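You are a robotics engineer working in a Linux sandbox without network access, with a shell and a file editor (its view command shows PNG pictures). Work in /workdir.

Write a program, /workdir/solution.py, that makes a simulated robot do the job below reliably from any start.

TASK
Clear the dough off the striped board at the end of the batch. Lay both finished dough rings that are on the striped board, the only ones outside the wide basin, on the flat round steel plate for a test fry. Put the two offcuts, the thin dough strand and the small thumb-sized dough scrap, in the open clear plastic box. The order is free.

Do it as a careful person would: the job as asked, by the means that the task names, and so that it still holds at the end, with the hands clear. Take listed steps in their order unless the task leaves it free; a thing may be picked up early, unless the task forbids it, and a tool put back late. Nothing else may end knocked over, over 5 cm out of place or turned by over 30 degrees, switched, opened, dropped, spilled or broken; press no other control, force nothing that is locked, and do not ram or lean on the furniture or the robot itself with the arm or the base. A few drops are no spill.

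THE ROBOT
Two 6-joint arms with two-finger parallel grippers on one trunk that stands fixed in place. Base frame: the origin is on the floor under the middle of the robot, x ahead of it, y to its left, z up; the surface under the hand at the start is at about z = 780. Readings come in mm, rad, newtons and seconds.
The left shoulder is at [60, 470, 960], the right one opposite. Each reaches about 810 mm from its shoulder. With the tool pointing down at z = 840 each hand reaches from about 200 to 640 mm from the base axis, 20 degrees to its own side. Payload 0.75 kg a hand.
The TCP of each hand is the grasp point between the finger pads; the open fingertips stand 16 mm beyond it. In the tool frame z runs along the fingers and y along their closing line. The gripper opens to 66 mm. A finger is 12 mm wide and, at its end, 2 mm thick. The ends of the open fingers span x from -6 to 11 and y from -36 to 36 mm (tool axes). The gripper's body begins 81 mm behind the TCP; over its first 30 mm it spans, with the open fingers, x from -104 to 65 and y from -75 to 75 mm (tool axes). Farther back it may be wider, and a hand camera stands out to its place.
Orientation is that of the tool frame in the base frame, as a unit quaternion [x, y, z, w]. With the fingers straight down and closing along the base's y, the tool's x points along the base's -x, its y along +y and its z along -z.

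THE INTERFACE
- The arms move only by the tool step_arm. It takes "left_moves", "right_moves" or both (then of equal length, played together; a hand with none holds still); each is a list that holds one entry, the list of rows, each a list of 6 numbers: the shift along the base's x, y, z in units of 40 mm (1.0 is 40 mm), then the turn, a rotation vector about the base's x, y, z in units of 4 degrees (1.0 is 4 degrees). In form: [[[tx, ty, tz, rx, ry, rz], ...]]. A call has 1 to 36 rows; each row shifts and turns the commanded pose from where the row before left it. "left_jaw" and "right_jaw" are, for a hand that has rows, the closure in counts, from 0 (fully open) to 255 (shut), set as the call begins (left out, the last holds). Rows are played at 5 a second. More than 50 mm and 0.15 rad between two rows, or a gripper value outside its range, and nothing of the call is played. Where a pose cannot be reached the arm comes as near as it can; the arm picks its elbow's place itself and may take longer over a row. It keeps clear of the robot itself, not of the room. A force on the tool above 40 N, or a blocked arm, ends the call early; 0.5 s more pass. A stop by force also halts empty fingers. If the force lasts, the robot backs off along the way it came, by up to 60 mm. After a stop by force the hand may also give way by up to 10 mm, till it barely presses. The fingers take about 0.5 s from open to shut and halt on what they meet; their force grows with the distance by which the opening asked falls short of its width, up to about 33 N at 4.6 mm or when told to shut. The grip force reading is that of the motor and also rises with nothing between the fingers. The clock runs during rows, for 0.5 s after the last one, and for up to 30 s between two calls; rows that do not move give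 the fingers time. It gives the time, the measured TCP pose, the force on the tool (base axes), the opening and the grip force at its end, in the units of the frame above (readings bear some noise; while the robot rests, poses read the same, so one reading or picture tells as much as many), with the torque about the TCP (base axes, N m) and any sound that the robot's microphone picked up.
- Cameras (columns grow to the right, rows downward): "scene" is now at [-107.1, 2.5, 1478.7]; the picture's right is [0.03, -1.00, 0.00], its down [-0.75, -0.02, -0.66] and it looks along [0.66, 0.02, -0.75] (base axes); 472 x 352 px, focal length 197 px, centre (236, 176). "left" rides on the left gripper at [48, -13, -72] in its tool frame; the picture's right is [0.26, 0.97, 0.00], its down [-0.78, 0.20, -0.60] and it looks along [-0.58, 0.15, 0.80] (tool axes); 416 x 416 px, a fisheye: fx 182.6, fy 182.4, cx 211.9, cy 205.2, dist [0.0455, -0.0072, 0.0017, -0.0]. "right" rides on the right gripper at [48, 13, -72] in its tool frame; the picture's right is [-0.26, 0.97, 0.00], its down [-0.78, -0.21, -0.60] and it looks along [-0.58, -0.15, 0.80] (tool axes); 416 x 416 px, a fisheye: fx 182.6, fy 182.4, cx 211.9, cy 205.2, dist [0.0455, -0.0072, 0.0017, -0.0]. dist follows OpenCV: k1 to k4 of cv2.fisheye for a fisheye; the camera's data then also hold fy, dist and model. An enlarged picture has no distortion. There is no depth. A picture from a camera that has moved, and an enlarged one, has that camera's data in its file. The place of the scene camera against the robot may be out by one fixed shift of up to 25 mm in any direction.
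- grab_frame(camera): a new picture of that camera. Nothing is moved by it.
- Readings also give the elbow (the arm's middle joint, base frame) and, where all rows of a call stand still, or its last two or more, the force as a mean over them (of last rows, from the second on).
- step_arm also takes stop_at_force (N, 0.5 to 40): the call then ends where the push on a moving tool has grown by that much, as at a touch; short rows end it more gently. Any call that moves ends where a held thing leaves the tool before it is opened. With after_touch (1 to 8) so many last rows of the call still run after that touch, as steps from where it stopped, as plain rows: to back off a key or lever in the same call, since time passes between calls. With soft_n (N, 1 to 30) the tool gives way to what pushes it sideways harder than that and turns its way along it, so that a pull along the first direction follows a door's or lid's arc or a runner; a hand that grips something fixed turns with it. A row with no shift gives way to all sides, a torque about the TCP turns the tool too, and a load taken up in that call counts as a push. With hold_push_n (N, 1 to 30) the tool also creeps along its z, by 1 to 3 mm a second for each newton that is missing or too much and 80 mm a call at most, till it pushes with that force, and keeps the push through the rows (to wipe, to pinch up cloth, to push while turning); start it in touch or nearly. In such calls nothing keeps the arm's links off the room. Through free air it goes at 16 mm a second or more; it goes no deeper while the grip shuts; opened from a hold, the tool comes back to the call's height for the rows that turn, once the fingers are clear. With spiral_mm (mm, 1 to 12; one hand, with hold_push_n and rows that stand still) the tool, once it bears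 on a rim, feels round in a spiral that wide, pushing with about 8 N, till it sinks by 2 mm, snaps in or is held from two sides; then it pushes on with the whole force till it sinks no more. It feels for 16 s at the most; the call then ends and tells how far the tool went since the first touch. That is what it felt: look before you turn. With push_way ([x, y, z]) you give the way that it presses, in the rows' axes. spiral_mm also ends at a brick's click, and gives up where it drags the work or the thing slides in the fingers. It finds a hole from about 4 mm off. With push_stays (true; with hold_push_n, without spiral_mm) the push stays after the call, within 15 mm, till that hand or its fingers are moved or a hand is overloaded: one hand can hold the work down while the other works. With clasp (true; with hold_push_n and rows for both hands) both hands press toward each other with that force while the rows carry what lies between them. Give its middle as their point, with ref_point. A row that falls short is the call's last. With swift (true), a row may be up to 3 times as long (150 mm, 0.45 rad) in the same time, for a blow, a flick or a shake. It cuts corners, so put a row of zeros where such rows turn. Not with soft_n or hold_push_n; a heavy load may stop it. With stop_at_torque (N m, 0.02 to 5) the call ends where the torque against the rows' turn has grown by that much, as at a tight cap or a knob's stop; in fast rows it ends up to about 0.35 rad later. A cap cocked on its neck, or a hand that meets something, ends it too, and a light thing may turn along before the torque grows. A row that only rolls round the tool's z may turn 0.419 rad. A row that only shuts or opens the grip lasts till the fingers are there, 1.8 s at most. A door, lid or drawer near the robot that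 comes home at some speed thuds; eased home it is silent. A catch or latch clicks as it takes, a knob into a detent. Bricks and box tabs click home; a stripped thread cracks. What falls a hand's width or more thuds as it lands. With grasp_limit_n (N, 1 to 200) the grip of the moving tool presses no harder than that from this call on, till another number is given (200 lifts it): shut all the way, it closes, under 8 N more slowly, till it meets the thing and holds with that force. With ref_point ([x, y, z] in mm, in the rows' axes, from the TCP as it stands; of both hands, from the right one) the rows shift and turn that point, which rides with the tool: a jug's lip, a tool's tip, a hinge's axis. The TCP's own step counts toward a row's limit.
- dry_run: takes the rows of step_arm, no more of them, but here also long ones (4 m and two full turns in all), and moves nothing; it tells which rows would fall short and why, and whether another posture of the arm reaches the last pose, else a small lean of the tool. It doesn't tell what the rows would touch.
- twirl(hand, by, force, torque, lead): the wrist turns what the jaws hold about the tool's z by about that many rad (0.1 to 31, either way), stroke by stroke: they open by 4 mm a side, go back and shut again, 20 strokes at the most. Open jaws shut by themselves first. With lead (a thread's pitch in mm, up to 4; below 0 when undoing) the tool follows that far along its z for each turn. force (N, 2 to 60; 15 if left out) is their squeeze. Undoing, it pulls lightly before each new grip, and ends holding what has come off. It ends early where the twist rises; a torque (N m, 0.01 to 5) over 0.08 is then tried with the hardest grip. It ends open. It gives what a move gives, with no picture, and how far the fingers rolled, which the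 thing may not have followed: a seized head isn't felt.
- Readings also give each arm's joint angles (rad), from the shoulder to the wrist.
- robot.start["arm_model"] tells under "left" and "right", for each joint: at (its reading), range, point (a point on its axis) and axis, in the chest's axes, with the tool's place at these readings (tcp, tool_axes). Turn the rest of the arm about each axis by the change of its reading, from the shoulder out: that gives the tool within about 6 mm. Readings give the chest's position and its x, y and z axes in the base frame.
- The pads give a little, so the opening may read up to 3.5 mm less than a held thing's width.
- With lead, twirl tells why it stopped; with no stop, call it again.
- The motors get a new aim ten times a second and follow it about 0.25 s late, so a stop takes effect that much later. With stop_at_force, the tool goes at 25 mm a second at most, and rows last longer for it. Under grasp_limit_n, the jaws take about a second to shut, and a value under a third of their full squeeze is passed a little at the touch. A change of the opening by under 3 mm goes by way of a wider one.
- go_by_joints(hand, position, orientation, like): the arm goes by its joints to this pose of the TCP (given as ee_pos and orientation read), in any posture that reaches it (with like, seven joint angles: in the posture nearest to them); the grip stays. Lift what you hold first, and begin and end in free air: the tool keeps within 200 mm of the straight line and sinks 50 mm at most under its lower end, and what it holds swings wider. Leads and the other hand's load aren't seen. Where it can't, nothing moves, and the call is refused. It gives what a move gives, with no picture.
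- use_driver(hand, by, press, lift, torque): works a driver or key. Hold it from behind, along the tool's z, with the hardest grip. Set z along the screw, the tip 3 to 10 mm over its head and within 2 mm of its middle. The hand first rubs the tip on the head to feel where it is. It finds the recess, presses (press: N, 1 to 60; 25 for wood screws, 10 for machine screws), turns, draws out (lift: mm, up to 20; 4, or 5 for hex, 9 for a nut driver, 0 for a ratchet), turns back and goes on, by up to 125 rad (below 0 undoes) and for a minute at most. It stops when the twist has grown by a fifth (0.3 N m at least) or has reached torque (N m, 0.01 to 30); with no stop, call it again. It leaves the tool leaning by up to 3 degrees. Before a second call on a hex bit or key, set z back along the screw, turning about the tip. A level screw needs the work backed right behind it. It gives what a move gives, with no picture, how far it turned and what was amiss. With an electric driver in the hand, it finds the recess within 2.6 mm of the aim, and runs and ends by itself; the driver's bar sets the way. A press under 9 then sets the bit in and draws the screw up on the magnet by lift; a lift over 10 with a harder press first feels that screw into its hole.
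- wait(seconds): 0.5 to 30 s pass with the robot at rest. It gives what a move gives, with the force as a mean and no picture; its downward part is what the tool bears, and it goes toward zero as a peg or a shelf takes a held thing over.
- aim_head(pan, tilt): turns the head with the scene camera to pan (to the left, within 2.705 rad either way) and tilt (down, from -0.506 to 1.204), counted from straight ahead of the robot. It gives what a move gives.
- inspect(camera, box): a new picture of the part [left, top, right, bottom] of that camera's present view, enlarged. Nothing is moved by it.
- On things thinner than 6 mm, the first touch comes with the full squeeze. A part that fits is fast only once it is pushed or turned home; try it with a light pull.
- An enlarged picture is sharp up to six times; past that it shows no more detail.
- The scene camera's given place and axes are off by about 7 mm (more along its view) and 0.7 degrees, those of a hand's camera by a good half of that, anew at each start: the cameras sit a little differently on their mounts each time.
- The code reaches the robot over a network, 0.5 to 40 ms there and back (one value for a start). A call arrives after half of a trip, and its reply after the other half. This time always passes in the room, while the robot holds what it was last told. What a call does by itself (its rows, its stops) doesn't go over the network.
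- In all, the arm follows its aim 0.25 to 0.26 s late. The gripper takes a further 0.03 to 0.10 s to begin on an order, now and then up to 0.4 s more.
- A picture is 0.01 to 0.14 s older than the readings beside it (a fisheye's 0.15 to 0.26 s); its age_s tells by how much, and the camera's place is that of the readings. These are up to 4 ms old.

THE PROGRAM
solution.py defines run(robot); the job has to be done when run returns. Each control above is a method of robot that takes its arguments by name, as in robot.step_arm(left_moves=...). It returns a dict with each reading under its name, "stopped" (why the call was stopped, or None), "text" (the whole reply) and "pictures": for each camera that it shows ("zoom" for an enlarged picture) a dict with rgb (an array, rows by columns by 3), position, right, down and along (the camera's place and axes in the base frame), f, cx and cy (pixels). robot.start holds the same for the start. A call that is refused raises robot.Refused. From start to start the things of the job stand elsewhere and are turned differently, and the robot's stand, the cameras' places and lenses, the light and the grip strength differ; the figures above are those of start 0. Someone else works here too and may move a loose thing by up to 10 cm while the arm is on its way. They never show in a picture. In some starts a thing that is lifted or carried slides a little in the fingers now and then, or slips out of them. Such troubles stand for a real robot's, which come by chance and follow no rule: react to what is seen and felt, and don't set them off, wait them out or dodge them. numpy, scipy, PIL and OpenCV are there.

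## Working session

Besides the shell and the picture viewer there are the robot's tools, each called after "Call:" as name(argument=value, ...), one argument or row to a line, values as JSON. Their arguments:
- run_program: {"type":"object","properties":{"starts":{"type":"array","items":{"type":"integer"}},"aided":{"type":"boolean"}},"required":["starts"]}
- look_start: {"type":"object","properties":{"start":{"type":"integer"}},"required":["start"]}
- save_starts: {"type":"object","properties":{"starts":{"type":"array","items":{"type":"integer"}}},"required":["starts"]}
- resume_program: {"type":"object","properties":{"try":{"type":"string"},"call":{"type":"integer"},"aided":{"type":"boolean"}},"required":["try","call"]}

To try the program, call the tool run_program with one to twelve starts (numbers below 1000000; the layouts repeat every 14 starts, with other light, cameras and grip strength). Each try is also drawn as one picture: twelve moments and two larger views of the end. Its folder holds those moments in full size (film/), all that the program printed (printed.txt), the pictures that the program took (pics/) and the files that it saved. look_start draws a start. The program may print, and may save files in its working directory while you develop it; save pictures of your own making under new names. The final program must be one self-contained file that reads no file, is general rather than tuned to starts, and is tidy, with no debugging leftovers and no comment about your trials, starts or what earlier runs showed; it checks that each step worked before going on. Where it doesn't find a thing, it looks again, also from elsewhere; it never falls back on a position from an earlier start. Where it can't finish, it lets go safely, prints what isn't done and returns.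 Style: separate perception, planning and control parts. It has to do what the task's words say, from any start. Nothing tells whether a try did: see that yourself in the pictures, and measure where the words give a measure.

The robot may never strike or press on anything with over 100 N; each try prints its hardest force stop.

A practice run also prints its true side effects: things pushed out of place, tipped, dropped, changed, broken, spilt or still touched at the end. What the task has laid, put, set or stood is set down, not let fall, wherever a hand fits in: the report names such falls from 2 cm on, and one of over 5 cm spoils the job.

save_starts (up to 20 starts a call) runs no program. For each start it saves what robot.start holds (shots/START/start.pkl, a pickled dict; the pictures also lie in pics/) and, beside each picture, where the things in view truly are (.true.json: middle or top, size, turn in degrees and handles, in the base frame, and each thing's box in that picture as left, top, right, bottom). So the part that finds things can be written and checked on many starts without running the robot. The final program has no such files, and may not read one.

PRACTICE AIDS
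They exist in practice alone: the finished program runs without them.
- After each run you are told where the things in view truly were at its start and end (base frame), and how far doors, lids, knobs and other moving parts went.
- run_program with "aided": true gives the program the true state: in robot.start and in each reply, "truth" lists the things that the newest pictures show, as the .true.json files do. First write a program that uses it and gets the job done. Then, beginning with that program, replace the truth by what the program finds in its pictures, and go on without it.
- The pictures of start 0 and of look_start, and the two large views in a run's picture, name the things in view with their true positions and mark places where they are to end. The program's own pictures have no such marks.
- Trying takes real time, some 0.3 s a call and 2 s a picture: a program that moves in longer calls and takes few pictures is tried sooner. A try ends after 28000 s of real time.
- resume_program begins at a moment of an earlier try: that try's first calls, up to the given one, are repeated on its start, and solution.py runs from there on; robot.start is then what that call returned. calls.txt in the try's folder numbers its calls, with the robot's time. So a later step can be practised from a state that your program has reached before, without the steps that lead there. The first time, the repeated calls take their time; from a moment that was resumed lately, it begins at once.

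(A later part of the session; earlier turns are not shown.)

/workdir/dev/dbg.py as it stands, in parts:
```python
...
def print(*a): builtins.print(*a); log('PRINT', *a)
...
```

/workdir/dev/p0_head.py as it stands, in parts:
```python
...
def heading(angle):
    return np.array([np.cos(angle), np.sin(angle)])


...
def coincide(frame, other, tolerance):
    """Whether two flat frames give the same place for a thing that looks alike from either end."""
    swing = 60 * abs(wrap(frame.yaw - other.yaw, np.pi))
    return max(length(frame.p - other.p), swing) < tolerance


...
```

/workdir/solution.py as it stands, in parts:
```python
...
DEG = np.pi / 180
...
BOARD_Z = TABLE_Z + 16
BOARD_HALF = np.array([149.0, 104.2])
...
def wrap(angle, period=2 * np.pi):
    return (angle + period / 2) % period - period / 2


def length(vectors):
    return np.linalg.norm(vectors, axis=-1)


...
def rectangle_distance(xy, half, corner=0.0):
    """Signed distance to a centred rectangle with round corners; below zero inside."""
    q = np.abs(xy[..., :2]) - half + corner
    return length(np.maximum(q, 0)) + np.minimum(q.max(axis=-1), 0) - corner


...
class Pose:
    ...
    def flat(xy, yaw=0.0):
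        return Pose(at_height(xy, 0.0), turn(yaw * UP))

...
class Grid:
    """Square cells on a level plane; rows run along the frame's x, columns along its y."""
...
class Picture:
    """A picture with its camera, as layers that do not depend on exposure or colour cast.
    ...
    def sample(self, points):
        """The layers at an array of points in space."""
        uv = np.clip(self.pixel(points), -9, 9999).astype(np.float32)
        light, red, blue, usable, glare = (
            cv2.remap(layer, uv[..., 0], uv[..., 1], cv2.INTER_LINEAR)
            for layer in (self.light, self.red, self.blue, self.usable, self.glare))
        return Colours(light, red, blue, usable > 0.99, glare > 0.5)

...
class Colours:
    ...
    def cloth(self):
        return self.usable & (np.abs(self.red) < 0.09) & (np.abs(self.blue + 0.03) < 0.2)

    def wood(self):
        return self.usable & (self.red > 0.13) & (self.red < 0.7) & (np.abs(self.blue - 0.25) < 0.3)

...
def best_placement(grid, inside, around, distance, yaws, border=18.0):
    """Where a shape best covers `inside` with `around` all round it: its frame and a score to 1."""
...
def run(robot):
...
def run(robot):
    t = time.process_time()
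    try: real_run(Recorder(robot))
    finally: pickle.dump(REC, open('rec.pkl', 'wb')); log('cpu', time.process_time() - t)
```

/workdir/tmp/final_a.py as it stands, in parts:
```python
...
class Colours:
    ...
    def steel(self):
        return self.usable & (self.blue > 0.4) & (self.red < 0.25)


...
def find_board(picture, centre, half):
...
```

```bash
cd /workdir && cat dev/p3_dough.py dev/p4_plan.py
```

```text
# ---- The dough ----

@dataclass
class Table:
    board: Board
    plate: Pose
    box: Pose

    def support_under(self, picture, pixel):
        """What a thing seen at this pixel lies on, and the height of that surface."""
        if box_distance(self.box, picture.point(pixel, BOX_FLOOR_Z + 4), BOX_FLOOR_Z) < 4:
            return "box", BOX_FLOOR_Z
        if plate_distance(self.plate, picture.point(pixel, PLATE_RIM_Z)) < 0:
            return "plate", PLATE_FLOOR_Z
        if self.board.distance(picture.point(pixel, BOARD_Z + 3)) < 1:
            return "board", BOARD_Z
        return "cloth", TABLE_Z

    def board_has_moved(self, picture):
        now = find_board(picture, self.board.frame.p, 300)
        log('board again', now and now.frame.p - self.board.frame.p, now and wrap(now.frame.yaw - self.board.frame.yaw, np.pi) / DEG)  #DBG
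        return now is not None and not coincide(now.frame, self.board.frame, 25)

    def goal_has_moved(self, picture, goal):
        now = fit_box(picture, self.box) if goal == "box" else find_plate(picture, self.plate.p, 280)
        log('again', now and now.p - getattr(self, goal).p, now and wrap(now.yaw - getattr(self, goal).yaw, np.pi) / DEG)  #DBG
        return now is None or not coincide(now, getattr(self, goal), 10)

    def is_near(self, point):
        """Whether dough that was nudged or dropped on its way can have got to this point."""
        to_goal = min(plate_distance(self.plate, point), box_distance(self.box, point))
        return self.board.distance(point) < 75 or to_goal < 110

    def height(self, points):
        """The height of what stands at these places, with a margin round the rims."""
        board = np.where(self.board.distance(points) < 2, BOARD_Z, TABLE_Z)
        plate = np.interp(plate_distance(self.plate, points), [-40, -15, 5, 6],
                          [PLATE_FLOOR_Z, PLATE_RIM_Z, PLATE_RIM_Z, TABLE_Z])
        box = np.interp(box_distance(self.box, points), [-13, -12, 8, 9],
                        [BOX_FLOOR_Z, BOX_RIM_Z, BOX_RIM_Z, TABLE_Z])
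        return np.max([board, plate, box], axis=0)


@dataclass
class Piece:
    """A bit of dough: its points cover it at half its height; whole tells if all of it is in view."""
    kind: str
    points: np.ndarray
    support: str
    floor: float
    whole: bool

    @property
    def area(self):
        return len(self.points)

    @property
    def centre(self):
        if self.kind == "ring":
            return at_height(cv2.minAreaRect(np.float32(self.points[:, :2]))[0], self.points[0, 2])
        return self.points.mean(axis=0)

    @property
    def crosswise(self):
        """The direction in which the piece is narrowest."""
        return at_height(np.linalg.eigh(np.cov(self.points[:, :2].T))[1][:, 0], 0.0)

    def is_on_edge(self):
        return self.whole and self.area > 80 and np.ptp(self.points @ self.crosswise) < 13

    def is_at(self, other):
        return length((self.centre - other.centre)[:2]) < 16


def dough_blobs(picture, table):
    """Masks of the patches that are a deeper yellow than the cloth. Dough looks paler through the
    box's plastic, and where the picture is overexposed."""
    seen, pixels = picture.colours(), picture.pixels()
    in_box = box_distance(table.box, picture.point(pixels, BOX_FLOOR_Z), BOX_FLOOR_Z) < -5
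    on_board = table.board.distance(picture.point(pixels, BOARD_Z)) < -10
    blue = seen.blue - 0.38 * in_box - picture.fading * on_board
    hue = seen.usable & (seen.red > -0.1) & (seen.red < 0.24)
    sure = hue & (blue < -0.42) & (seen.light > -1.3) & (~in_box | (seen.blue < -0.42) | (seen.red > 0.04))
    likely = cv2.morphologyEx(np.uint8(hue & (blue < -0.27)), cv2.MORPH_CLOSE, np.ones((3, 3)))
    labels, count = ndimage.label(likely, np.ones((3, 3)))
    sizes, sure_sizes = (np.bincount(labels[mask], minlength=count + 1) for mask in (likely > 0, sure))
    return [labels == label for label in np.flatnonzero((sure_sizes >= 5) & (sure_sizes > 0.2 * sizes))]


def find_dough(picture, table):
    """The dough on and round the board, the plate and the box, but not that in other vessels."""
    seen, pieces = picture.colours(), []
    for blob in dough_blobs(picture, table):
        middle = np.argwhere(blob).mean(axis=0)[::-1]
        support, floor = table.support_under(picture, middle)
        grid = Grid(Pose.flat(picture.point(middle, floor + 2)), 80, floor + 2, 1.0)
        away = ndimage.distance_transform_edt(~blob)
        among_steel = seen.steel()[(away > 2) & (away < 12)].mean() > 0.5
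        if support == "cloth" and (among_steel or not table.is_near(grid.frame.p)):
            continue
        whole = np.pad(seen.usable[2:-2, 2:-2], 2)[away < 2].all()
        uv = np.float32(picture.pixel(grid.points))
        shape = cv2.remap(np.float32(blob), uv[..., 0], uv[..., 1], cv2.INTER_LINEAR) > 0.5
        for kind, cells in split_by_kind(shape):
            points = picture.point(uv[cells], floor + HANDLING[kind].height / 2)
            pieces.append(Piece(kind, points, support, floor, whole))
    return pieces


def split_by_kind(shape):
    """The pieces in a top view of dough with cells of 1 mm, as pairs of kind and cells."""
    def near(cells, reach):
        return shape & (ndimage.distance_transform_edt(~cells) < reach)

    def extent(cells):
        return max(cv2.minAreaRect(np.float32(np.argwhere(cells)))[1])

    if shape.sum() > 2500:
        return []
    parts, rest = [], shape
    depth = ndimage.distance_transform_edt(shape)
    if shape.sum() > 420 and depth.max() > 7:
        parts.append(("scrap", near(depth > 6, 14)))
        rest = rest & ~parts[-1][1]
    holes, count = ndimage.label(ndimage.binary_fill_holes(rest) & ~rest)
    for hole in (holes == label + 1 for label in range(count)):
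        if hole.sum() > 25 and extent(hole) < 26:
            parts.append(("ring", near(hole, 8)))
            rest = rest & ~parts[-1][1]
    if rest.sum() > (140 if parts else 50) and extent(rest) > 15:
        parts.append(("strand" if extent(rest) > 38 else "ring", rest))
    return parts


def same_piece(piece, dough):
    """The piece as a newer view shows it, or None if it is gone from its place."""
    if piece.kind == "strand":
        parts = [other for other in dough
                 if length(other.points[::5, None] - piece.points[::5]).min() < 8]
    else:
        parts = sorted(dough, key=lambda other: length(other.centre - piece.centre))[:1]
        parts = [other for other in parts if piece.is_at(other)]
    return replace(piece, points=np.concatenate([part.points for part in parts])) if parts else None


def fingertip_patches(opening):
    """Points round the ends of the two fingers, from the tip."""
    return np.concatenate([Grid(Pose.flat([-3, side * opening / 2]), [13, 5], -1, 0.5).points
                           for side in (-1, 1)])


# ======================================================================================
# Planning
# ======================================================================================

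LEANS = np.arange(-30, 46) * DEG
STEEP_LEAN = 25 * DEG


@dataclass
class Stance:
    """Where a tip meets a surface. The hand leans along yaw, so that its closing line stays level."""
    point: np.ndarray
    yaw: float
    lean: float = 0.0

    def pose(self, lift=0.0):
        """The tip's pose with the fingers' lowest part that far above the point."""
        to_tip = TIP_HALF_WIDTH * np.sin(self.lean) * np.r_[1.4 * heading(self.yaw), np.sign(self.lean)]
        axes = turn(self.yaw * UP) @ turn([0, -self.lean, 0]) @ TOOL_DOWN
        return Pose(self.point + to_tip + lift * UP, axes)

    def at(self, z):
        return self.pose(z - self.point[2])

    def is_like(self, other):
        return length(self.point - other.point) < 12 and abs(wrap(self.yaw - other.yaw, np.pi)) < 25 * DEG


@dataclass
class Grasp:
    stance: Stance
    width: float
    cost: float = 0.0

    @property
    def opening(self):
        return min(self.width + 17, FULL_OPENING)


def bearing(hand, point):
    return angle_of(point - SHOULDER[hand])


def upright(hand, point):
    return Stance(point, bearing(hand, point))


def easy_reach(lean):
    """How far the wrist may be from the shoulder. In a stretched arm the joints' friction reads as a
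    large force, but a steep lean is worse."""
    return 554 + 0.4 * np.abs(lean) / DEG


def reaching_leans(shoulder, point, yaw):
    """The leans that bring the wrist within easy reach of the shoulder."""
    wrists = point + WRIST_TO_TIP * np.c_[-np.sin(LEANS)[:, None] * heading(yaw), np.cos(LEANS)]
    return LEANS[length(wrists + 25 * UP - shoulder) < easy_reach(LEANS)]


def stretch(hand, tip):
    return length(tip.to_world(-WRIST_TO_TIP * UP) - SHOULDER[hand])


def within_reach(hand, tip, limit):
    """The pose, leant about the tip toward the shoulder if the arm would stretch too far for it."""
    inward, back = SHOULDER[hand] - tip.p, -tip.R[:, 2]
    span, reach = length(inward), min(limit, easy_reach(np.arccos(min(back[2], 1))) + 12)
    cosine = (span ** 2 + WRIST_TO_TIP ** 2 - reach ** 2) / (2 * span * WRIST_TO_TIP)
    excess = np.arccos(back @ inward / span) - np.arccos(np.clip(cosine, -1, 1))
    axis = np.cross(back, inward)
    return tip.moved(0, max(excess, 0) * axis / length(axis))


def straight_path(hand, start, goal, step, reach):
    """Poses from start to goal; the wrist rolls the way that keeps it off its end stops."""
    def unwound_yaw(pose):
        ahead = bearing(hand, pose.p)
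        return ahead + wrap(angle_of(pose.R[:, 1]) - 90 * DEG - ahead)

    spin = (unwound_yaw(goal) - unwound_yaw(start)) * UP
    tilt = turn_vector(turn(-spin) @ goal.R @ start.R.T)
    count = int(max(length(goal.p - start.p) / step, length(spin + tilt) / (5 * DEG))) + 1
    return [within_reach(hand, start.moved(t * (goal.p - start.p), t * tilt).moved(0, t * spin), reach)
            for t in np.arange(1, count + 1) / count]


def hand_surface(opening):
    """Points on the fingers, the camera and the underside of the gripper's body, from the tip."""
    def face(xs, ys, z):
        return [[x, y, z] for x in np.arange(*xs, 14) for y in np.arange(*ys, 14)]

    share = np.linspace(0.1, 1, 5)[:, None, None]
    fingers = [(share * body[4:] + (1 - share) * body[:4]).reshape(-1, 3)
               for side in (-1, 1) for body in finger_bodies(side, opening)]
    return np.concatenate(fingers + [face((30, 75), (-35, 36), -78), face((-104, 66), (-77, 78), -97)])


def crowding(grasp, table, dough):
    """How far the hand would cut into the things on the table or into other dough."""
    points = grasp.stance.pose().to_world(hand_surface(grasp.opening))
    depth = max(np.max(table.height(points) - points[:, 2]), 0)
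    low = points[points[:, 2] < grasp.stance.point[2] + 15]
    for piece in dough:
        gap = length(low[:, None, :2] - piece.points[None, ::5, :2]).min()
        depth += max(8 - gap, 0)
    return depth


def fit_jaws(piece, point, yaw):
    """The middle and the width of the dough between fingers that close round a point."""
    frame = Pose.flat(point, yaw)
    x, y, _ = frame.to_local(piece.points).T
    across = y[(np.abs(x) < TIP_HALF_WIDTH + 2) & (np.abs(y) < HANDLING[piece.kind].span / 2)]
    if len(across) < 10:
        return None, 0.0
    low, high = np.percentile(across, [1, 99])
    return frame.to_world([0, (low + high) / 2, piece.floor]), high - low


def grip_points(piece):
    if piece.kind != "strand":
        return [piece.centre]
    return piece.points[np.argsort(length(piece.points - piece.centre))][:len(piece.points) // 2:12]


def lean_at_goal(hand, shoulder, kind, table):
    """The least lean with which the hand reaches a kind's goal, or None if it cannot get in."""
    goal, inset, most = (table.plate, 35, np.inf) if kind == "ring" else (table.box, 0, 15 * DEG)
    ahead = bearing(hand, goal.p)
    leans = reaching_leans(shoulder, at_height(goal.p[:2] - inset * heading(ahead), TABLE_Z), ahead)
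    lean = np.min(np.abs(leans), initial=np.inf)
    return lean if lean < most else None


def plan_grasp(hand, shift, piece, table, dough, failed):
    """The best grasp of a piece for a hand whose readings are off by shift, or None.

    It leans as the hand will have to at the goal. Grasps like those in `failed` come last.
    """
    def candidates(near, roll):
        yaw = bearing(hand, near) + roll
        point, width = fit_jaws(piece, near, yaw)
        if point is None:
            return
        cost = (3 * roll ** 2 + length((point - piece.centre)[:2])
                + 2.5 * abs(width - HANDLING[piece.kind].best_width)
                + 25 * sum(Stance(point, yaw).is_like(other) for other in failed))
        leans = sorted(reaching_leans(shoulder, point, yaw), key=lambda lean: abs(lean - preferred))
        for lean in leans[::15]:
            awkward = preferred + abs(lean - preferred) + 4 * max(abs(lean) - STEEP_LEAN, 0)
            yield Grasp(Stance(point, yaw, lean), width, cost + awkward / DEG)

    shoulder = SHOULDER[hand] + shift
    preferred = lean_at_goal(hand, shoulder, piece.kind, table)
    if preferred is None:
        return None
    grasps = [grasp for near in grip_points(piece) for roll in np.arange(-90, 91, 10) * DEG
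              for grasp in candidates(near, roll)]
    others = [other for other in dough if other.whole and length(other.centre - piece.centre) > 15]
    best = None
    for grasp in sorted(grasps, key=lambda grasp: grasp.cost):
        if best and grasp.cost > best.cost:
            break
        grasp.cost += 8 * crowding(grasp, table, others)
        best = grasp if not best or grasp.cost < best.cost else best
    return best


def refit_grasp(grasp, piece):
    """The grasp shifted onto a newer view of its piece, or None if no dough is there."""
    near = grasp.stance.point if piece.kind == "strand" else piece.centre
    point, width = fit_jaws(piece, near, grasp.stance.yaw)
    return None if point is None else Grasp(replace(grasp.stance, point=point), width)


def room_at(point, dough):
    return min((length((piece.points - point)[:, :2]).min() for piece in dough), default=np.inf)


def plan_on_plate(hand, shift, lean, table, dough):
    """A free spot on the plate's floor, where the ring arrives as level as it was picked."""
    def cost(point):
        leans = reaching_leans(SHOULDER[hand] + shift, point, bearing(hand, point))
        extra_lean = np.min(np.abs(leans - lean), initial=np.pi) / DEG
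        off_centre = length((point - table.plate.p)[:2])
        return (3 * max(42 - room_at(point, dough), 0) + 3 * extra_lean + abs(off_centre - 25)
                + 0.1 * length(point - SHOULDER[hand]))

    points = Grid(table.plate, 56, PLATE_FLOOR_Z, 8.0).points.reshape(-1, 3)
    point = min(points[plate_distance(table.plate, points) < 58 - PLATE_RADIUS], key=cost)
    return Stance(point, bearing(hand, point), lean)


def plan_stroke(stance, ring):
    """The ends of a stroke across a ring on its edge, toward the stance at which it was set down."""
    way = ring.crosswise * (1 if ring.crosswise @ (stance.point - ring.centre) > 0 else -1)
    return [replace(stance, point=at_height(ring.centre + shift * way, ring.floor)) for shift in (-18, 10)]


def plan_in_box(hand, table, dough):
    """A spot near the box's middle; the fingers only fit in when they open along its length."""
    points = table.box.to_world([[-16, 0, BOX_FLOOR_Z], [16, 0, BOX_FLOOR_Z]])
    point = max(points, key=lambda point: room_at(point, [p for p in dough if p.support == "box"]))
    ahead = bearing(hand, point)
    return Stance(point, ahead + wrap(table.box.yaw + 90 * DEG - ahead, np.pi))


def carrying_height(start, goal, table, kind):
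    """The lowest height of the tip at which a piece clears what lies on the straight way."""
    way = start + np.linspace(0, 1, 40)[:, None] * (goal - start)
    corridor = way[:, None, None] + Grid(ORIGIN, 20, 0, 10.0).points
    return table.height(corridor).max() + HANDLING[kind].hang + 12


def is_at_goal(kind, dough):
    """Whether one view shows a kind at its goal. The strand goes first, so any dough in the box will do."""
    there = [piece for piece in dough if piece.support == HANDLING[kind].goal and piece.area > 120]
    area = sum(piece.area for piece in there)
    if kind == "ring":
        return len(there) > 1 or area > 480
    if kind == "scrap":
        return area > 800 or any(piece.kind == kind for piece in there)
    return area > 0


def missing_kinds(views, missing_before):
    """The kinds that no view shows at their goal, and those that have not yet left the board."""
    on_board = [piece.kind for piece in sum(views, []) if piece.whole and piece.support == "board"]
    return [kind for kind in HANDLING if kind in on_board and kind in missing_before
            or not any(is_at_goal(kind, dough) for dough in views)]


def next_piece(dough, kind, missing, doubted):
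    """A loose piece of this kind, or None. A piece that has been handled may have lost its shape."""
    loose = [piece for piece in dough if piece.whole and (
        piece.support == "board" or piece.support == "cloth" and not any(map(piece.is_at, doubted)))]
    alike = [piece for piece in loose if piece.kind == kind]
    spare = [replace(piece, kind=kind) for piece in loose if piece.kind not in missing and piece.area > 150]
    return max(alike or spare, key=lambda piece: (piece.support == "board", piece.area > 250), default=None)
```

```bash
cd /workdir && cat dev/p5_control.py; sed -n 128,140p runs/062_start2001/log.txt | cut -c1-200; cat build.sh
```

```text
# ======================================================================================
# Control
# ======================================================================================

# Friction holds each joint until its aim is this far ahead; gravity pulls it back by the sag.
JOINT_SLACK = np.array([0.15, 1.15, 0.0, 0.5, 0.0, 0.25, 0.15]) * DEG
JOINT_SAG = np.array([0.0, -0.7, 0.0, 0.0, 0.0, 0.0, 0.0]) * DEG
ROW_UNITS = np.repeat([40.0, 4 * DEG], 3)
STILL = [0.0] * 6
TRAVEL_Z = BOX_RIM_Z + 70
FINGERTIP_VIEW = [140, 105, 290, 255]
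DOUGH_TRACE = 0.01
LIGHT_GRIP, GENTLE_GRIP, FULL_GRIP = 1.5, 7, 200
LEAST_JAW_STEP = 3.3
HAND_DOUBT = np.array([15, 15, 10, 4 * DEG, 4 * DEG, 4 * DEG])
HEAD_DOUBT = np.array([15, 15, 15, 0.7 * DEG, 0.7 * DEG, 4 * DEG])


class Setback(Exception):
    """A step did not work out."""


class Arm:
    """Moves a tip through poses as the robot reads them, leading the joints by their friction."""

    def __init__(self, robot, name):
        self.robot, self.name = robot, name
        self.model = {key: np.array(value) for key, value in robot.start["arm_model"][name].items()}
        self.slack = np.zeros(7)
        self.read(robot.start)

    def read(self, reply):
        axes = Rotation.from_quat(reply[f"{self.name}_orientation"]).as_matrix()
        self.tip = Pose(reply[f"{self.name}_ee_pos"] + axes @ TIP_IN_TOOL, axes)
        self.joints = np.array(reply[f"{self.name}_joint angles"])
        self.opening = reply[f"{self.name}_width"]
        self.force = reply[f"{self.name}_wrist_force"]

    def jacobian(self, joints):
        link, points, axes = ORIGIN, [], []
        for point, axis, change in zip(self.model["point"], self.model["axis"], joints - self.model["at"]):
            points.append(link.to_world(point))
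            axes.append(link.R @ axis)
            rotation = turn(change * axis)
            link = link @ Pose(point - rotation @ point, rotation)
        return np.c_[np.cross(axes, link.to_world(self.model["tcp"]) - points), axes].T

    @staticmethod
    def tool_step(start, goal):
        shift = goal.to_world(-TIP_IN_TOOL) - start.to_world(-TIP_IN_TOOL)
        return np.r_[shift, turn_vector(goal.R @ start.R.T)]

    def rows_along(self, path):
        joints, jacobian = self.joints, self.jacobian(self.joints)
        for start, goal in zip(path, path[1:]):
            step = self.tool_step(start, goal)
            lead = jacobian @ (self.slack + JOINT_SAG)
            change = np.linalg.pinv(jacobian) @ step
            change = np.linalg.pinv(self.jacobian(joints + change / 2)) @ step
            self.slack = np.clip(self.slack + 5 * change, -JOINT_SLACK, JOINT_SLACK)
            joints = joints + change
            jacobian = self.jacobian(joints)
            yield ((step + jacobian @ (self.slack + JOINT_SAG) - lead) / ROW_UNITS).tolist()

    def play(self, rows, opening=None, **options):
        """Gives the reason if the robot stopped early, else None."""
        if opening is not None:
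            options[f"{self.name}_jaw"] = round(255 * np.clip(1 - opening / FULL_OPENING, 0, 1))
        for first in range(0, len(rows), 36):
            reply = self.robot.step_arm(**{f"{self.name}_moves": [rows[first:first + 36]]}, **options)
            self.read(reply)
            if reply["stopped"]:
                self.slack = -JOINT_SAG
                return reply["stopped"]
        return None

    def move(self, goal, step, opening, pause, reach):
        path = straight_path(self.name, self.tip, goal, step, reach)
        stopped = self.play(list(self.rows_along([self.tip] + path)) + [STILL] * pause, opening)  #DBG
        log('  mv', self.name[0], len(path), path[-1].p, 'err', self.tip.p - path[-1].p, turn_vector(self.tip.R @ path[-1].R.T) / DEG, 'sl', self.slack[[1, 3]] / DEG, 'F', self.force, 'w', self.opening)  #DBG
        return stopped  #DBG
        return self.play(list(self.rows_along([self.tip] + path)) + [STILL] * pause, opening)


class Hand:
    """A hand with its camera. Poses are in the head camera's map, which the readings miss by
    shift and twist; the twist swings round with the arm."""

    def __init__(self, robot, name):
        self.robot, self.name = robot, name
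        self.arm = Arm(robot, name)
        self.forget_pose()
        self.tint = Tint()
        camera = Picture(robot.start["pictures"][name], self.tint).pose
        self.mount = self.given_mount = self.arm.tip.inverse() @ camera
        self.rest = upright(name, np.array([270.0, 320.0 * SIDE[name], TABLE_Z + 305]))
        self.calibrated = False

    def forget_pose(self):
        self.shift, self.twist = np.zeros(3), np.zeros(3)

    def swing(self, pose):
        return turn(bearing(self.name, pose.p) * UP)

    @property
    def tip(self):
        return self.arm.tip.moved(self.shift, self.swing(self.arm.tip) @ self.twist)

    def move(self, goal, step=18.0, opening=None, pause=1):
        """Go to a pose, and on past stops that are false alarms: soft dough that yields in the
        fingers can read as lost, and friction in a stretched arm can read as a force in free air."""
        rising = goal.p[2] > self.tip.p[2]
        goal, reach = goal.moved(-self.shift), np.inf
        goal = goal.moved(0, -self.swing(goal) @ self.twist)
        for _ in range(10):
            stopped = self.arm.move(goal, step, opening, pause, reach)
            if not stopped:
                return
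            if "left the tool" in stopped:
                if not self.holds_dough():
                    break
                continue
            step, reach = min(step, 8.0), min(reach, stretch(self.name, self.arm.tip)) - 15
            if reach < 535 or not (rising or self.tip.p[2] > BOX_RIM_Z + 15):
                break
        raise Setback(f"the {self.name} arm {stopped}")

    def set_jaws(self, opening, forces=(FULL_GRIP,) * 3):
        """Go to an opening or a little past it, trying each force limit in turn."""
        way = np.sign(opening - self.arm.opening)
        for force in forces:
            self.arm.play([STILL] * 4, opening, grasp_limit_n=force)
            log('  jaws', force, round(opening, 1), self.arm.opening, self.tip.p, self.arm.force)  #DBG
            if way * (opening - self.arm.opening) < 1:
                break

    def grip(self, kind, opening):
        """Shut on dough, which stays dented and loose if the jaws overshoot and come back.

        A ring gives the jaws nothing to feel, so they go in their smallest steps. The scrap is
        thick enough for them to keep a light pressure on it as it yields.
        """
        if kind == "ring":
            for gap in (2.3, 1.15, 0):
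                if self.arm.opening > opening + 1:
                    self.set_jaws(min(opening + gap * LEAST_JAW_STEP, self.arm.opening - LEAST_JAW_STEP))
        else:
            self.set_jaws(opening, (GENTLE_GRIP, GENTLE_GRIP, 2 * GENTLE_GRIP, FULL_GRIP))
        if kind == "scrap":
            self.set_jaws(opening / 2, (LIGHT_GRIP,) * 2)

    def rise_to(self, z, step=18.0):
        for _ in range(2):
            if self.tip.p[2] < z - 5:
                self.move(Pose(at_height(self.tip.p, z), self.tip.R), step)

    def park(self):
        self.rise_to(TRAVEL_Z)
        if length(self.arm.tip.p - self.rest.point) > 30:
            self.move(self.rest.pose().moved(self.shift))

    def touch_down(self, stance):
        """Sink in short steps until the surface holds the fingers back, then ease the pressure."""
        self.move(stance.pose(6), step=5.0, pause=0)
        held_back = 0.0
        for _ in range(20):
            aim = self.tip.moved(-2 * UP)
            self.move(aim, pause=0)
            held_back = max(held_back + self.tip.p[2] - aim.p[2], 0)
            height = self.tip.p[2] - stance.pose().p[2]
            pressing = held_back > (1.2 if self.arm.force[2] > 10 else 4)
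            log('  touch %.1f %.1f' % (height, held_back))  #DBG
            if pressing and height < 5 or height < -18 or self.arm.force[2] > 20:
                break
        if height > 9:
            raise Setback("the fingers met something above the surface")
        self.arm.play([[0, 0, float(held_back / ROW_UNITS[2]), 0, 0, 0]])

    def lift_off(self, clearance):
        """Take the load off fingers that touch, and rise on till they are that far clear."""
        touching = self.tip.p[2]
        for _ in range(10):
            self.move(self.tip.moved((0.8 + clearance / 3) * UP), pause=0)
            log('  lift %.1f' % (self.tip.p[2] - touching))  #DBG
            if not clearance or self.tip.p[2] > touching + clearance:
                break

    def let_go(self, stance):
        """Open just above a stance, and leave once no dough clings to a finger."""
        def dab():
            self.touch_down(stance)
            for opening in (grip + 7, grip + 28):
                self.set_jaws(opening)

        def flick():
            self.rise_to(low + 42, step=6.0)
            for opening in (grip + 1, 45):
                self.set_jaws(opening)

        low, grip = self.tip.p[2], self.arm.opening
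        for remedy in (dab, flick) * 4 + (None,):
            self.set_jaws(grip + 18)
            self.rise_to(low + 34, step=6.0)
            clean = self.is_rid_of_dough(stance.point[2])
            if clean or not remedy:
                break
            log('STUCK')  #DBG
            print(f"Freeing dough that clings to the {self.name} hand.")
            self.set_jaws(grip + 18)
            remedy()
        self.rise_to(low + 75, step=10.0)
        if not clean:
            raise Setback(f"dough clings to the {self.name} hand")

    def stroke(self, start, end):
        """Pass the shut fingers from one stance to another, too high to touch dough that lies flat."""
        self.move(start.pose(30), step=10.0, opening=5)
        for pose in (start.pose(16), start.pose(10), end.pose(10)):
            self.move(pose, step=4.0)
        self.let_go(end)

    def calibrate(self):
        """Measure where the camera sits against the fingertips, till two views agree."""
        self.tint = Picture(self.robot.grab_frame(camera=self.name)["pictures"][self.name]).tint
        mounts = []
        for opening, roll in ((40, 70), (34, 45), (40, 15), (34, -15), (40, -45), (34, -70)):
            pose = self.rest.pose().moved(0, SIDE[self.name] * roll * DEG * UP)
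            self.move(pose, opening=opening, pause=4)
            found = locate_camera_on_hand(self.fingertip_picture(), self.arm.opening)
            log('calib', self.name, found and found.p - self.mount.p, found and turn_vector(found.R @ self.mount.R.T) / DEG)  #DBG
            if found is None:
                continue
            mounts.append(np.r_[found.p - self.mount.p, turn_vector(found.R @ self.mount.R.T)])
            agreeing = [other for other in mounts if length(other - mounts[-1]) < 2.5]
            if len(agreeing) > 1:
                mounts = agreeing
                break
        if mounts:
            self.mount = self.mount.moved(*np.split(np.median(mounts, axis=0), 2))
        self.calibrated = True

    def fingertip_picture(self):
        """A close-up of the fingertips, posed from the tip."""
        self.robot.tag = 'hold'  #DBG
        data = self.robot.inspect(camera=self.name, box=FINGERTIP_VIEW)["pictures"]["zoom"]
        self.robot.tag = None  #DBG
        picture = Picture(data, self.tint)
        askance = (self.arm.tip @ self.given_mount).R.T @ picture.pose.R
        return picture.seen_from(Pose(self.mount.p, self.mount.R @ askance))

    def holds_dough(self):
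        dough = self.fingertip_picture().sample(fingertip_patches(self.arm.opening)).dough()
        log('held area', dough.sum() / 4)  #DBG
        return dough.mean() > DOUGH_TRACE

    def is_rid_of_dough(self, floor):
        """Dough that only lies on the floor below the fingers stays there when they open wider."""
        picture, patches = self.fingertip_picture(), fingertip_patches(self.arm.opening)
        clinging = picture.sample(patches).dough()
        if clinging.mean() > DOUGH_TRACE:
            below = picture.seen_from(self.tip @ picture.pose).point(picture.pixel(patches), floor + 2)
            self.set_jaws(self.arm.opening + 16)
            picture = self.fingertip_picture()
            staying = picture.seen_from(self.tip @ picture.pose).sample(below).dough()
            log('cling', clinging.sum() / 4, (clinging & ~ndimage.binary_dilation(staying, iterations=2)).sum() / 4)  #DBG
            clinging &= ~ndimage.binary_dilation(staying, iterations=2)
        return clinging.mean() <= DOUGH_TRACE

    def look(self):
        """A picture posed in the map, without the fingers."""
        data = self.robot.grab_frame(camera=self.name)["pictures"][self.name]
        picture = Picture(data, self.tint).seen_from(self.mount)
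        for side in (-1, 1):
            for body in finger_bodies(side, self.arm.opening):
                picture.hide(body)
        return picture.seen_from(self.tip @ self.mount)

    def locate(self, picture, board):
        """Correct the hand's pose and its picture's by the board; tells whether that worked."""
        if board.distance(self.tip.p) > 25:
            return False
        camera = align_with_board(picture, board, HAND_DOUBT)
        if camera is None:
            log('locate failed')  #DBG
            return False
        picture.pose, tip = camera, camera @ self.mount.inverse()
        self.shift = tip.p - self.arm.tip.p
        self.twist = turn_vector(tip.R @ self.arm.tip.R.T) @ self.swing(self.arm.tip)
        log('locate', tip.p, 'shift', self.shift, 'twist', self.twist / DEG, 'level %.1f' % (tip.R[2, 1] / DEG))  #DBG
        return True


class Head:
    """The head camera, whose view defines the map; the board's shape corrects its height and tilt."""

    def __init__(self, robot):
        self.robot = robot
        self.aims = itertools.cycle([(0.0, 0.9), (-0.3, 0.95), (0.3, 0.95), (0.0, 0.7)])
        self.correction, self.view = ORIGIN, None
        self.turn_elsewhere()

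    def turn_elsewhere(self):
        pan, tilt = next(self.aims)
        self.robot.aim_head(pan=pan, tilt=tilt)

    def corrected(self, picture):
        return picture.seen_from(self.correction @ picture.pose)

    def look(self):
        self.view = self.corrected(Picture(self.robot.grab_frame(camera="scene")["pictures"]["scene"]))
        return self.view

    def close_up(self, point, half_angle=0.25):
        half = half_angle * self.view.focal[0] * self.view.size / self.view.size[0]
        middle = np.clip(self.view.pixel(at_height(point, BOARD_Z)), half, self.view.size - half)
        box = [int(edge) for edge in np.r_[middle - half, middle + half]]
        data = self.robot.inspect(camera="scene", box=box)["pictures"]["zoom"]
        return self.corrected(Picture(data, self.view.tint))

    def map_table(self):
        """The board, plate and box with a close-up of the board, or None if one is not seen."""
        everywhere, self.correction = ([420, 0], [400, 700]), ORIGIN
        rough = find_board(self.look(), *everywhere)
        if rough is None:
            return None
        picture = self.close_up(rough.frame.p)
        camera = align_with_board(picture, rough, HEAD_DOUBT)
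        if camera is None:
            return None
        frame = picture.pose @ camera.inverse() @ rough.frame
        board = Board(Pose.flat(frame.to_world(BOARD_Z * UP), frame.yaw))
        self.correction = board.frame @ frame.inverse()
        self.rise = BOARD_Z - frame.to_world(BOARD_Z * UP)[2]  #DBG
        picture, self.view = self.corrected(picture), self.corrected(self.view)
        board.stripes = read_stripes(picture, board)
        plate, box = find_plate(self.view, *everywhere), find_box(self.view, *everywhere)
        return (Table(board, plate, box), picture) if plate and box else None


seen [-0.1 -0.1  0. ] width 24.7 345
  mv l 1 [481.5   3.9 811.9] err [-0.3 -0.   1.6] [-0.1 -0.1 -0. ] sl [1.1 0.5] F [3.9, -4.2, 5.9] w 41.4
  pic 73 ['left'] 
  share 0.94 153
locate [483.4  25.4 813.8] shift [ 2.2 21.5  0.2] twist [-3.  -0.4  0.5] level 0.2
seen [0. 0. 0.] width 24.8 352
  pic 74 ['scene'] 
  board score 0.79
board again [ -1.  -54.4   0. ] 1.4806958182947338
PRINT Setback: the board has been moved
  mv l 6 [481.2   3.8 911. ] err [ 3.3 -3.1  0.1] [-0.2  0.   0.2] sl [-1.1 -0.5] F [7.0, -7.8, -5.7] w 41.4
  mv l 24 [ 270.  320. 1085.] err [-1.   0.9 12.5] [-0.5 -1.4  0.4] sl [-1.1  0.5] F [8.9, -9.0, 6.6] w 41.4
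  pic 77 ['scene'] 
#!/bin/bash
# build.sh final | dbg | snap
cd /workdir
if [ "$1" = final ]; then cat dev/p[0-9]_*.py | grep -v '#DBG' > solution.py
else (cat dev/p[0-9]_*.py; sed "s/__SNAP__/$([ "$1" = snap ] && echo True || echo False)/" dev/dbg.py; [ -n "$2" ] && cat $2) > solution.py; fi
python -c "import ast;ast.parse(open('solution.py').read())" && wc -l solution.py
```

```bash
cd /workdir && ls runs/062_start2001/pics | grep -i scene | head -20; python - <<'E'
from PIL import Image
import glob
f=sorted(glob.glob('runs/062_start2001/pics/074_scene.png'))
print(f)
im=Image.open(f[0]); im=im.resize((im.width*2,im.height*2)); im.convert('RGB').save('tmp/o.jpg',quality=88)
E
```

```text
000_scene.json
000_scene.png
019_scene.json
019_scene.png
033_scene.json
033_scene.png
052_scene.json
052_scene.png
054_scene.json
054_scene.png
073_scene.json
073_scene.png
086_scene.json
086_scene.png
090_scene.json
090_scene.png
103_scene.json
103_scene.png
120_scene.json
120_scene.png
[]Traceback (most recent call last):
  File "<stdin>", line 5, in <module>
IndexError: list index out of range
```

View /workdir/tmp/o.jpg

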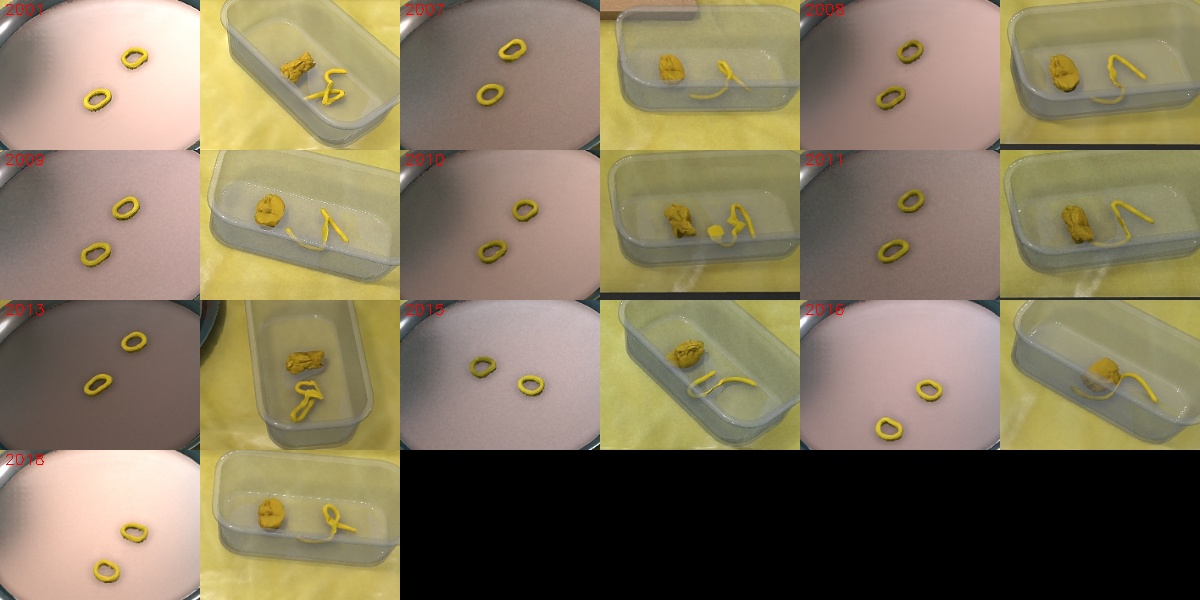

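```bash
cd /workdir && python - <<'E'
from PIL import Image
im=Image.open('runs/062_start2001/pics/073_scene.png'); im=im.resize((im.width*2,im.height*2)); im.convert('RGB').save('tmp/o.jpg',quality=88)
E
```

```text
(no output)
```

View /workdir/tmp/o.jpg

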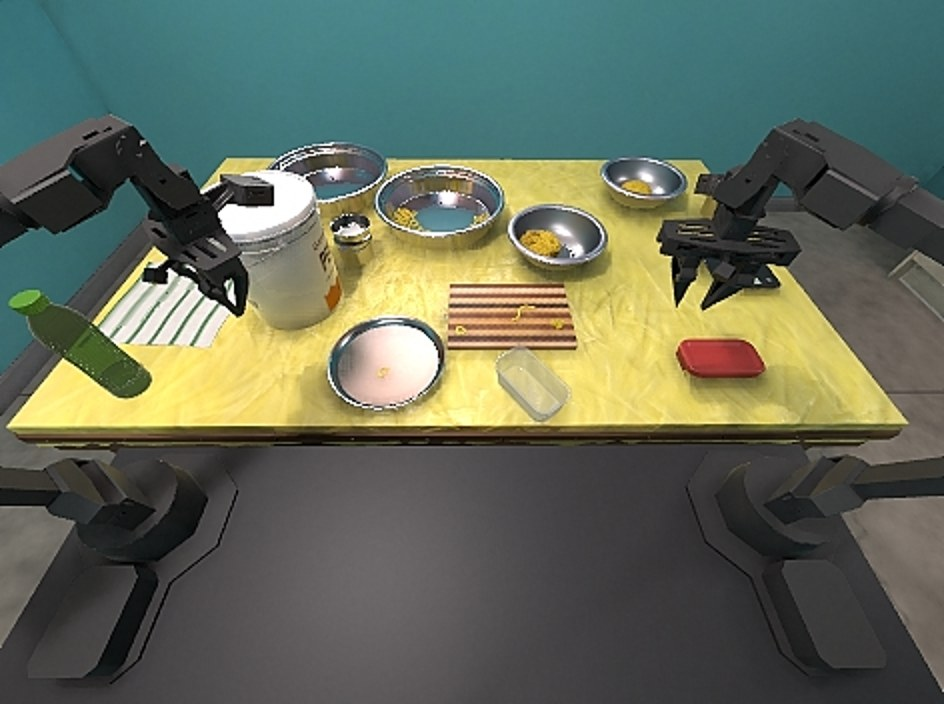

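```bash
cd /workdir && python - <<'E'
from PIL import Image
im=Image.open('runs/062_start2001/pics/086_scene.png').crop((130,80,340,230)); im=im.resize((im.width*4,im.height*4),Image.LANCZOS); im.convert('RGB').save('tmp/o.jpg',quality=88)
E
cat dev/dbg.py | head -70
```

```text
import pickle, builtins, time
np.set_printoptions(precision=1, suppress=True, linewidth=250)
SNAP = __SNAP__
REC = []
def log(*a): builtins.print(*a, file=open('log.txt', 'a'))
def print(*a): builtins.print(*a); log('PRINT', *a)
class Recorder:
    def __init__(s, robot): s.r = robot; s.start = robot.start; s.Refused = robot.Refused; s.tag = None; s.seen = {}; s.keep('start', {}, robot.start)
    def keep(s, name, kw, r):
        q = dict(r); q['pictures'] = {k: {a: b for a, b in v.items() if a != 'rgb'} for k, v in (r.get('pictures') or {}).items()}
        REC.append(dict(name=name, kw=kw, reply=q, tag=s.tag))
        for t in r.get('truth') or []:
            if 'centre' in t and t['name'] in ('steel plate', 'food box', 'striped board') and q['pictures']:
                old = s.seen.get(t['name']); s.seen[t['name']] = t['centre']
                if old and length(np.array(old) - t['centre']) > 12: log('MOVED', t['name'], old, t['centre'])
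        if q['pictures']: log('  pic', len(REC) - 1, list(q['pictures']), s.tag or '')
        odd = [l for l in r.get('text', '').split('\n') if any(w in l for w in ('reach', 'heard', 'sound', 'stopped', 'thud'))]
        if odd and name != 'start': log('ODD', len(REC) - 1, odd)
    def __getattr__(s, name):
        def call(**kw):
            r = getattr(s.r, name)(**kw); s.keep(name, kw, r); return r
        return call
def snap(job, hand, tag):
    if not SNAP: return
    hand.robot.tag = tag
    r = hand.robot.inspect(camera=hand.name, box=[140, 120, 290, 270])
    hand.robot.tag = None
    for t in r.get('truth') or []:
        if t['name'].startswith('dough') and 'corners' in t and length((np.array(t['centre']) - hand.tip.p)[:2]) < 50:
            c = np.array(t['corners']); log('TRUTH', tag, t['name'], t['centre'], 'top', t['top_z'], 'sides', length(c - np.roll(c, 1, 0)), 'z', c[:, 2], 'tip', hand.tip.p)
real_run = run
def run(robot):
    t = time.process_time()
    try: real_run(Recorder(robot))
    finally: pickle.dump(REC, open('rec.pkl', 'wb')); log('cpu', time.process_time() - t)
```

View /workdir/tmp/o.jpg

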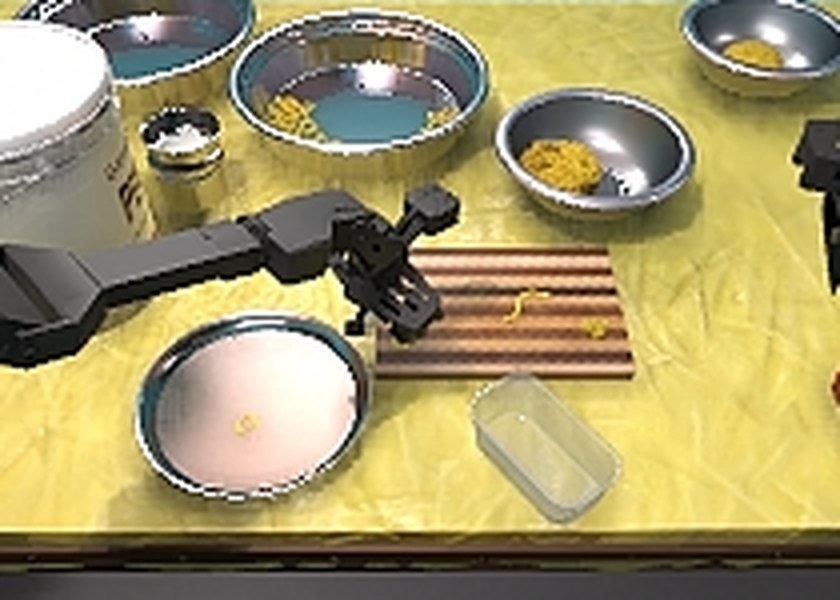

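```bash
cd /workdir && ./build.sh final && cp solution.py tmp/sol_f.py && cat > tmp/bt.py <<'E'
import sys,glob,json,numpy as np
sys.path.insert(0,'tmp')
from sol_f import *
import sol_f as S
from PIL import Image
from multiprocessing import Pool
def load(f):
    d=json.load(open(f[:-4]+'.json')); d['rgb']=np.array(Image.open(f).convert('RGB')); return Picture(d)
def fb(picture, centre, half, new):
    grid = Grid(Pose.flat(centre), half, BOARD_Z, 5.0)
    seen = picture.sample(grid.points)
    if new:
        e = 1.0*seen.wood() - seen.cloth(); a,b=e,-e
    else: a,b=seen.wood() + 0.5 * ~seen.usable, ~seen.wood() - 0.5 * ~seen.usable
    return best_placement(grid,a,b,lambda xy: rectangle_distance(xy, BOARD_HALF),np.arange(0, 180, 4) * DEG)
def one(run):
    cv2.setNumThreads(1)
    fs=sorted(glob.glob(run+'/pics/*_scene.png'))[1:]
    if len(fs)<5: return None
    p=load(fs[0]); o,so=fb(p,[420,0],[400,700],0); n,sn=fb(p,[420,0],[400,700],1)
    rows=[]
    for f in fs[1:]:
        p=load(f); a,sa=fb(p,o.p,300,0); b,sb=fb(p,o.p,300,1)
        rows.append((length(a.p-o.p),sa,length(b.p-n.p),sb))
    r=np.array(rows)
    return run[5:],round(length(o.p-n.p),1),round(wrap(o.yaw-n.yaw,np.pi)/DEG),round(so,2),round(sn,2),'old max',round(r[:,0].max()),round(r[:,1].min(),2),'new max',round(r[:,2].max()),round(r[:,3].min(),2)
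if __name__=='__main__':
    runs=sorted(glob.glob('runs/0[4-6]*_start*'))
    seen={}
    for r in runs: seen[r.split('start')[1]]=r
    with Pool(4) as P:
        for x in P.imap(one,list(seen.values())):
            if x: print(*x)
E
nproc; time python tmp/bt.py
```

```text
1520 solution.py
2
048_start313 1.1 0 0.93 0.81 old max 2 0.9 new max 3 0.7
043_start311 0.2 -4 0.92 0.86 old max 3 0.89 new max 1 0.75
058_start312 1.2 0 0.95 0.92 old max 5 0.87 new max 3 0.71
041_start407 1.5 0 0.88 0.67 old max 2 0.82 new max 3 0.57
048_start453 1.0 0 0.92 0.82 old max 3 0.91 new max 1 0.79
043_start459 2.6 0 0.79 0.66 old max 13 0.68 new max 71 0.38
041_start496 1.9 -4 0.89 0.85 old max 2 0.89 new max 2 0.71
048_start497 2.1 0 0.92 0.84 old max 2 0.91 new max 1 0.78
043_start6 0.6 0 0.91 0.84 old max 2 0.91 new max 2 0.72
051_start1000 3.7 -4 0.85 0.63 old max 15 0.78 new max 6 0.52
051_start1001 0.4 0 0.91 0.87 old max 15 0.85 new max 2 0.7
051_start1002 1.7 0 0.9 0.8 old max 14 0.79 new max 6 0.56
051_start1003 2.6 0 0.92 0.86 old max 6 0.79 new max 4 0.58
051_start1004 0.1 0 0.91 0.79 old max 35 0.61 new max 7 0.33
052_start0 0.8 0 0.91 0.8 old max 23 0.64 new max 6 0.46
058_start11 1.7 0 0.89 0.69 old max 81 0.61 new max 63 0.32
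052_start2 1.6 0 0.93 0.85 old max 43 0.69 new max 8 0.45
058_start1005 0.9 0 0.89 0.71 old max 44 0.64 new max 74 0.35
053_start1006 1.6 0 0.9 0.8 old max 19 0.85 new max 3 0.65
053_start1007 1.1 0 0.92 0.85 old max 8 0.74 new max 3 0.55
053_start1008 0.7 0 0.93 0.8 old max 37 0.67 new max 6 0.44
053_start1009 1.7 -4 0.9 0.79 old max 5 0.85 new max 3 0.68
053_start1010 3.1 -4 0.91 0.76 old max 38 0.64 new max 18 0.42
053_start1011 0.9 0 0.9 0.82 old max 4 0.84 new max 1 0.66
058_start1012 0.8 0 0.92 0.84 old max 5 0.84 new max 4 0.65
053_start1013 0.9 0 0.93 0.82 old max 9 0.86 new max 5 0.67
058_start1014 0.3 0 0.89 0.7 old max 4 0.83 new max 5 0.55
058_start1016 1.3 4 0.9 0.83 old max 8 0.8 new max 4 0.55
058_start1022 0.7 0 0.91 0.81 old max 39 0.65 new max 6 0.42
060_start2000 3.2 0 0.9 0.76 old max 5 0.84 new max 7 0.64
062_start2001 0.8 0 0.87 0.64 old max 10 0.68 new max 57 0.36
060_start2002 1.2 0 0.92 0.82 old max 83 0.65 new max 6 0.43
060_start2003 2.1 0 0.89 0.75 old max 5 0.82 new max 3 0.63
060_start2004 1.0 0 0.92 0.84 old max 29 0.68 new max 5 0.48
060_start2005 0.8 0 0.88 0.76 old max 6 0.83 new max 4 0.63
060_start2006 0.3 0 0.92 0.86 old max 6 0.83 new max 3 0.64
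062_start2007 1.0 -4 0.89 0.77 old max 4 0.84 new max 6 0.65
062_start2008 3.0 0 0.9 0.82 old max 10 0.83 new max 2 0.68
062_start2009 1.5 -4 0.9 0.83 old max 3 0.84 new max 1 0.68
062_start2010 3.1 0 0.9 0.81 old max 7 0.77 new max 8 0.52
062_start2011 1.0 0 0.93 0.87 old max 14 0.82 new max 4 0.61
062_start2013 1.4 0 0.92 0.83 old max 10 0.64 new max 5 0.41
062_start2015 1.5 0 0.92 0.79 old max 10 0.7 new max 6 0.46
062_start2016 2.2 -4 0.91 0.8 old max 41 0.65 new max 7 0.44
062_start2018 5.9 0 0.88 0.77 old max 44 0.63 new max 7 0.39
real	3m3.182s
user	5m49.046s
sys	0m7.288s
```

```bash
cd /workdir && cat > tmp/bt2.py <<'E'
import sys,glob,json,numpy as np
sys.path.insert(0,'tmp')
from sol_f import *
from PIL import Image
from multiprocessing import Pool
def load(f):
    d=json.load(open(f[:-4]+'.json')); d['rgb']=np.array(Image.open(f).convert('RGB')); return Picture(d)
def fit(p,frame):
    seen=p.sample(Grid(frame,BOARD_HALF-5,BOARD_Z,5.0).points)
    return (seen.wood()&~seen.steel()).mean()-seen.cloth().mean()
def one(run):
    cv2.setNumThreads(1); rng=np.random.default_rng(0)
    fs=sorted(glob.glob(run+'/pics/*_scene.png'))[1:]
    if len(fs)<5: return []
    o=find_board(load(fs[0]),[420,0],[400,700])
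    rows=[]
    for f in fs[1:]:
        p=load(f); now=find_board(p,o.frame.p,300)
        if now is None: continue
        for off in (0,35,60,95):
            old=Pose.flat(o.frame.p[:2]+off*heading(rng.uniform(0,7)),o.frame.yaw)
            rows.append((off,not coincide(now.frame,old,25),fit(p,now.frame)-fit(p,old)))
    return rows
if __name__=='__main__':
    runs=sorted(glob.glob('runs/0[5-6]*_start*'))
    seen={}
    for r in runs: seen[r.split('start')[1]]=r
    with Pool(2) as P: r=np.array(sum(P.map(one,list(seen.values())),[]))
    for off in (0,35,60,95):
        q=r[r[:,0]==off]; a=q[q[:,1]>0]
        print(off,len(q),'alarms',len(a),'gain pct',np.percentile(a[:,2],[0,2,10,50,90,100]).round(3),'kept',(a[:,2]>0.01).sum())
E
time python tmp/bt2.py
```

```text
0 643 alarms 11 gain pct [-0.14  -0.134 -0.112 -0.098 -0.065 -0.053] kept 0
35 643 alarms 633 gain pct [-0.037  0.067  0.116  0.193  0.252  0.313] kept 631
60 643 alarms 643 gain pct [0.026 0.13  0.21  0.347 0.482 0.562] kept 643
95 643 alarms 643 gain pct [0.22  0.291 0.412 0.603 0.778 0.909] kept 643
real	1m40.456s
user	2m55.116s
sys	0m6.377s
```

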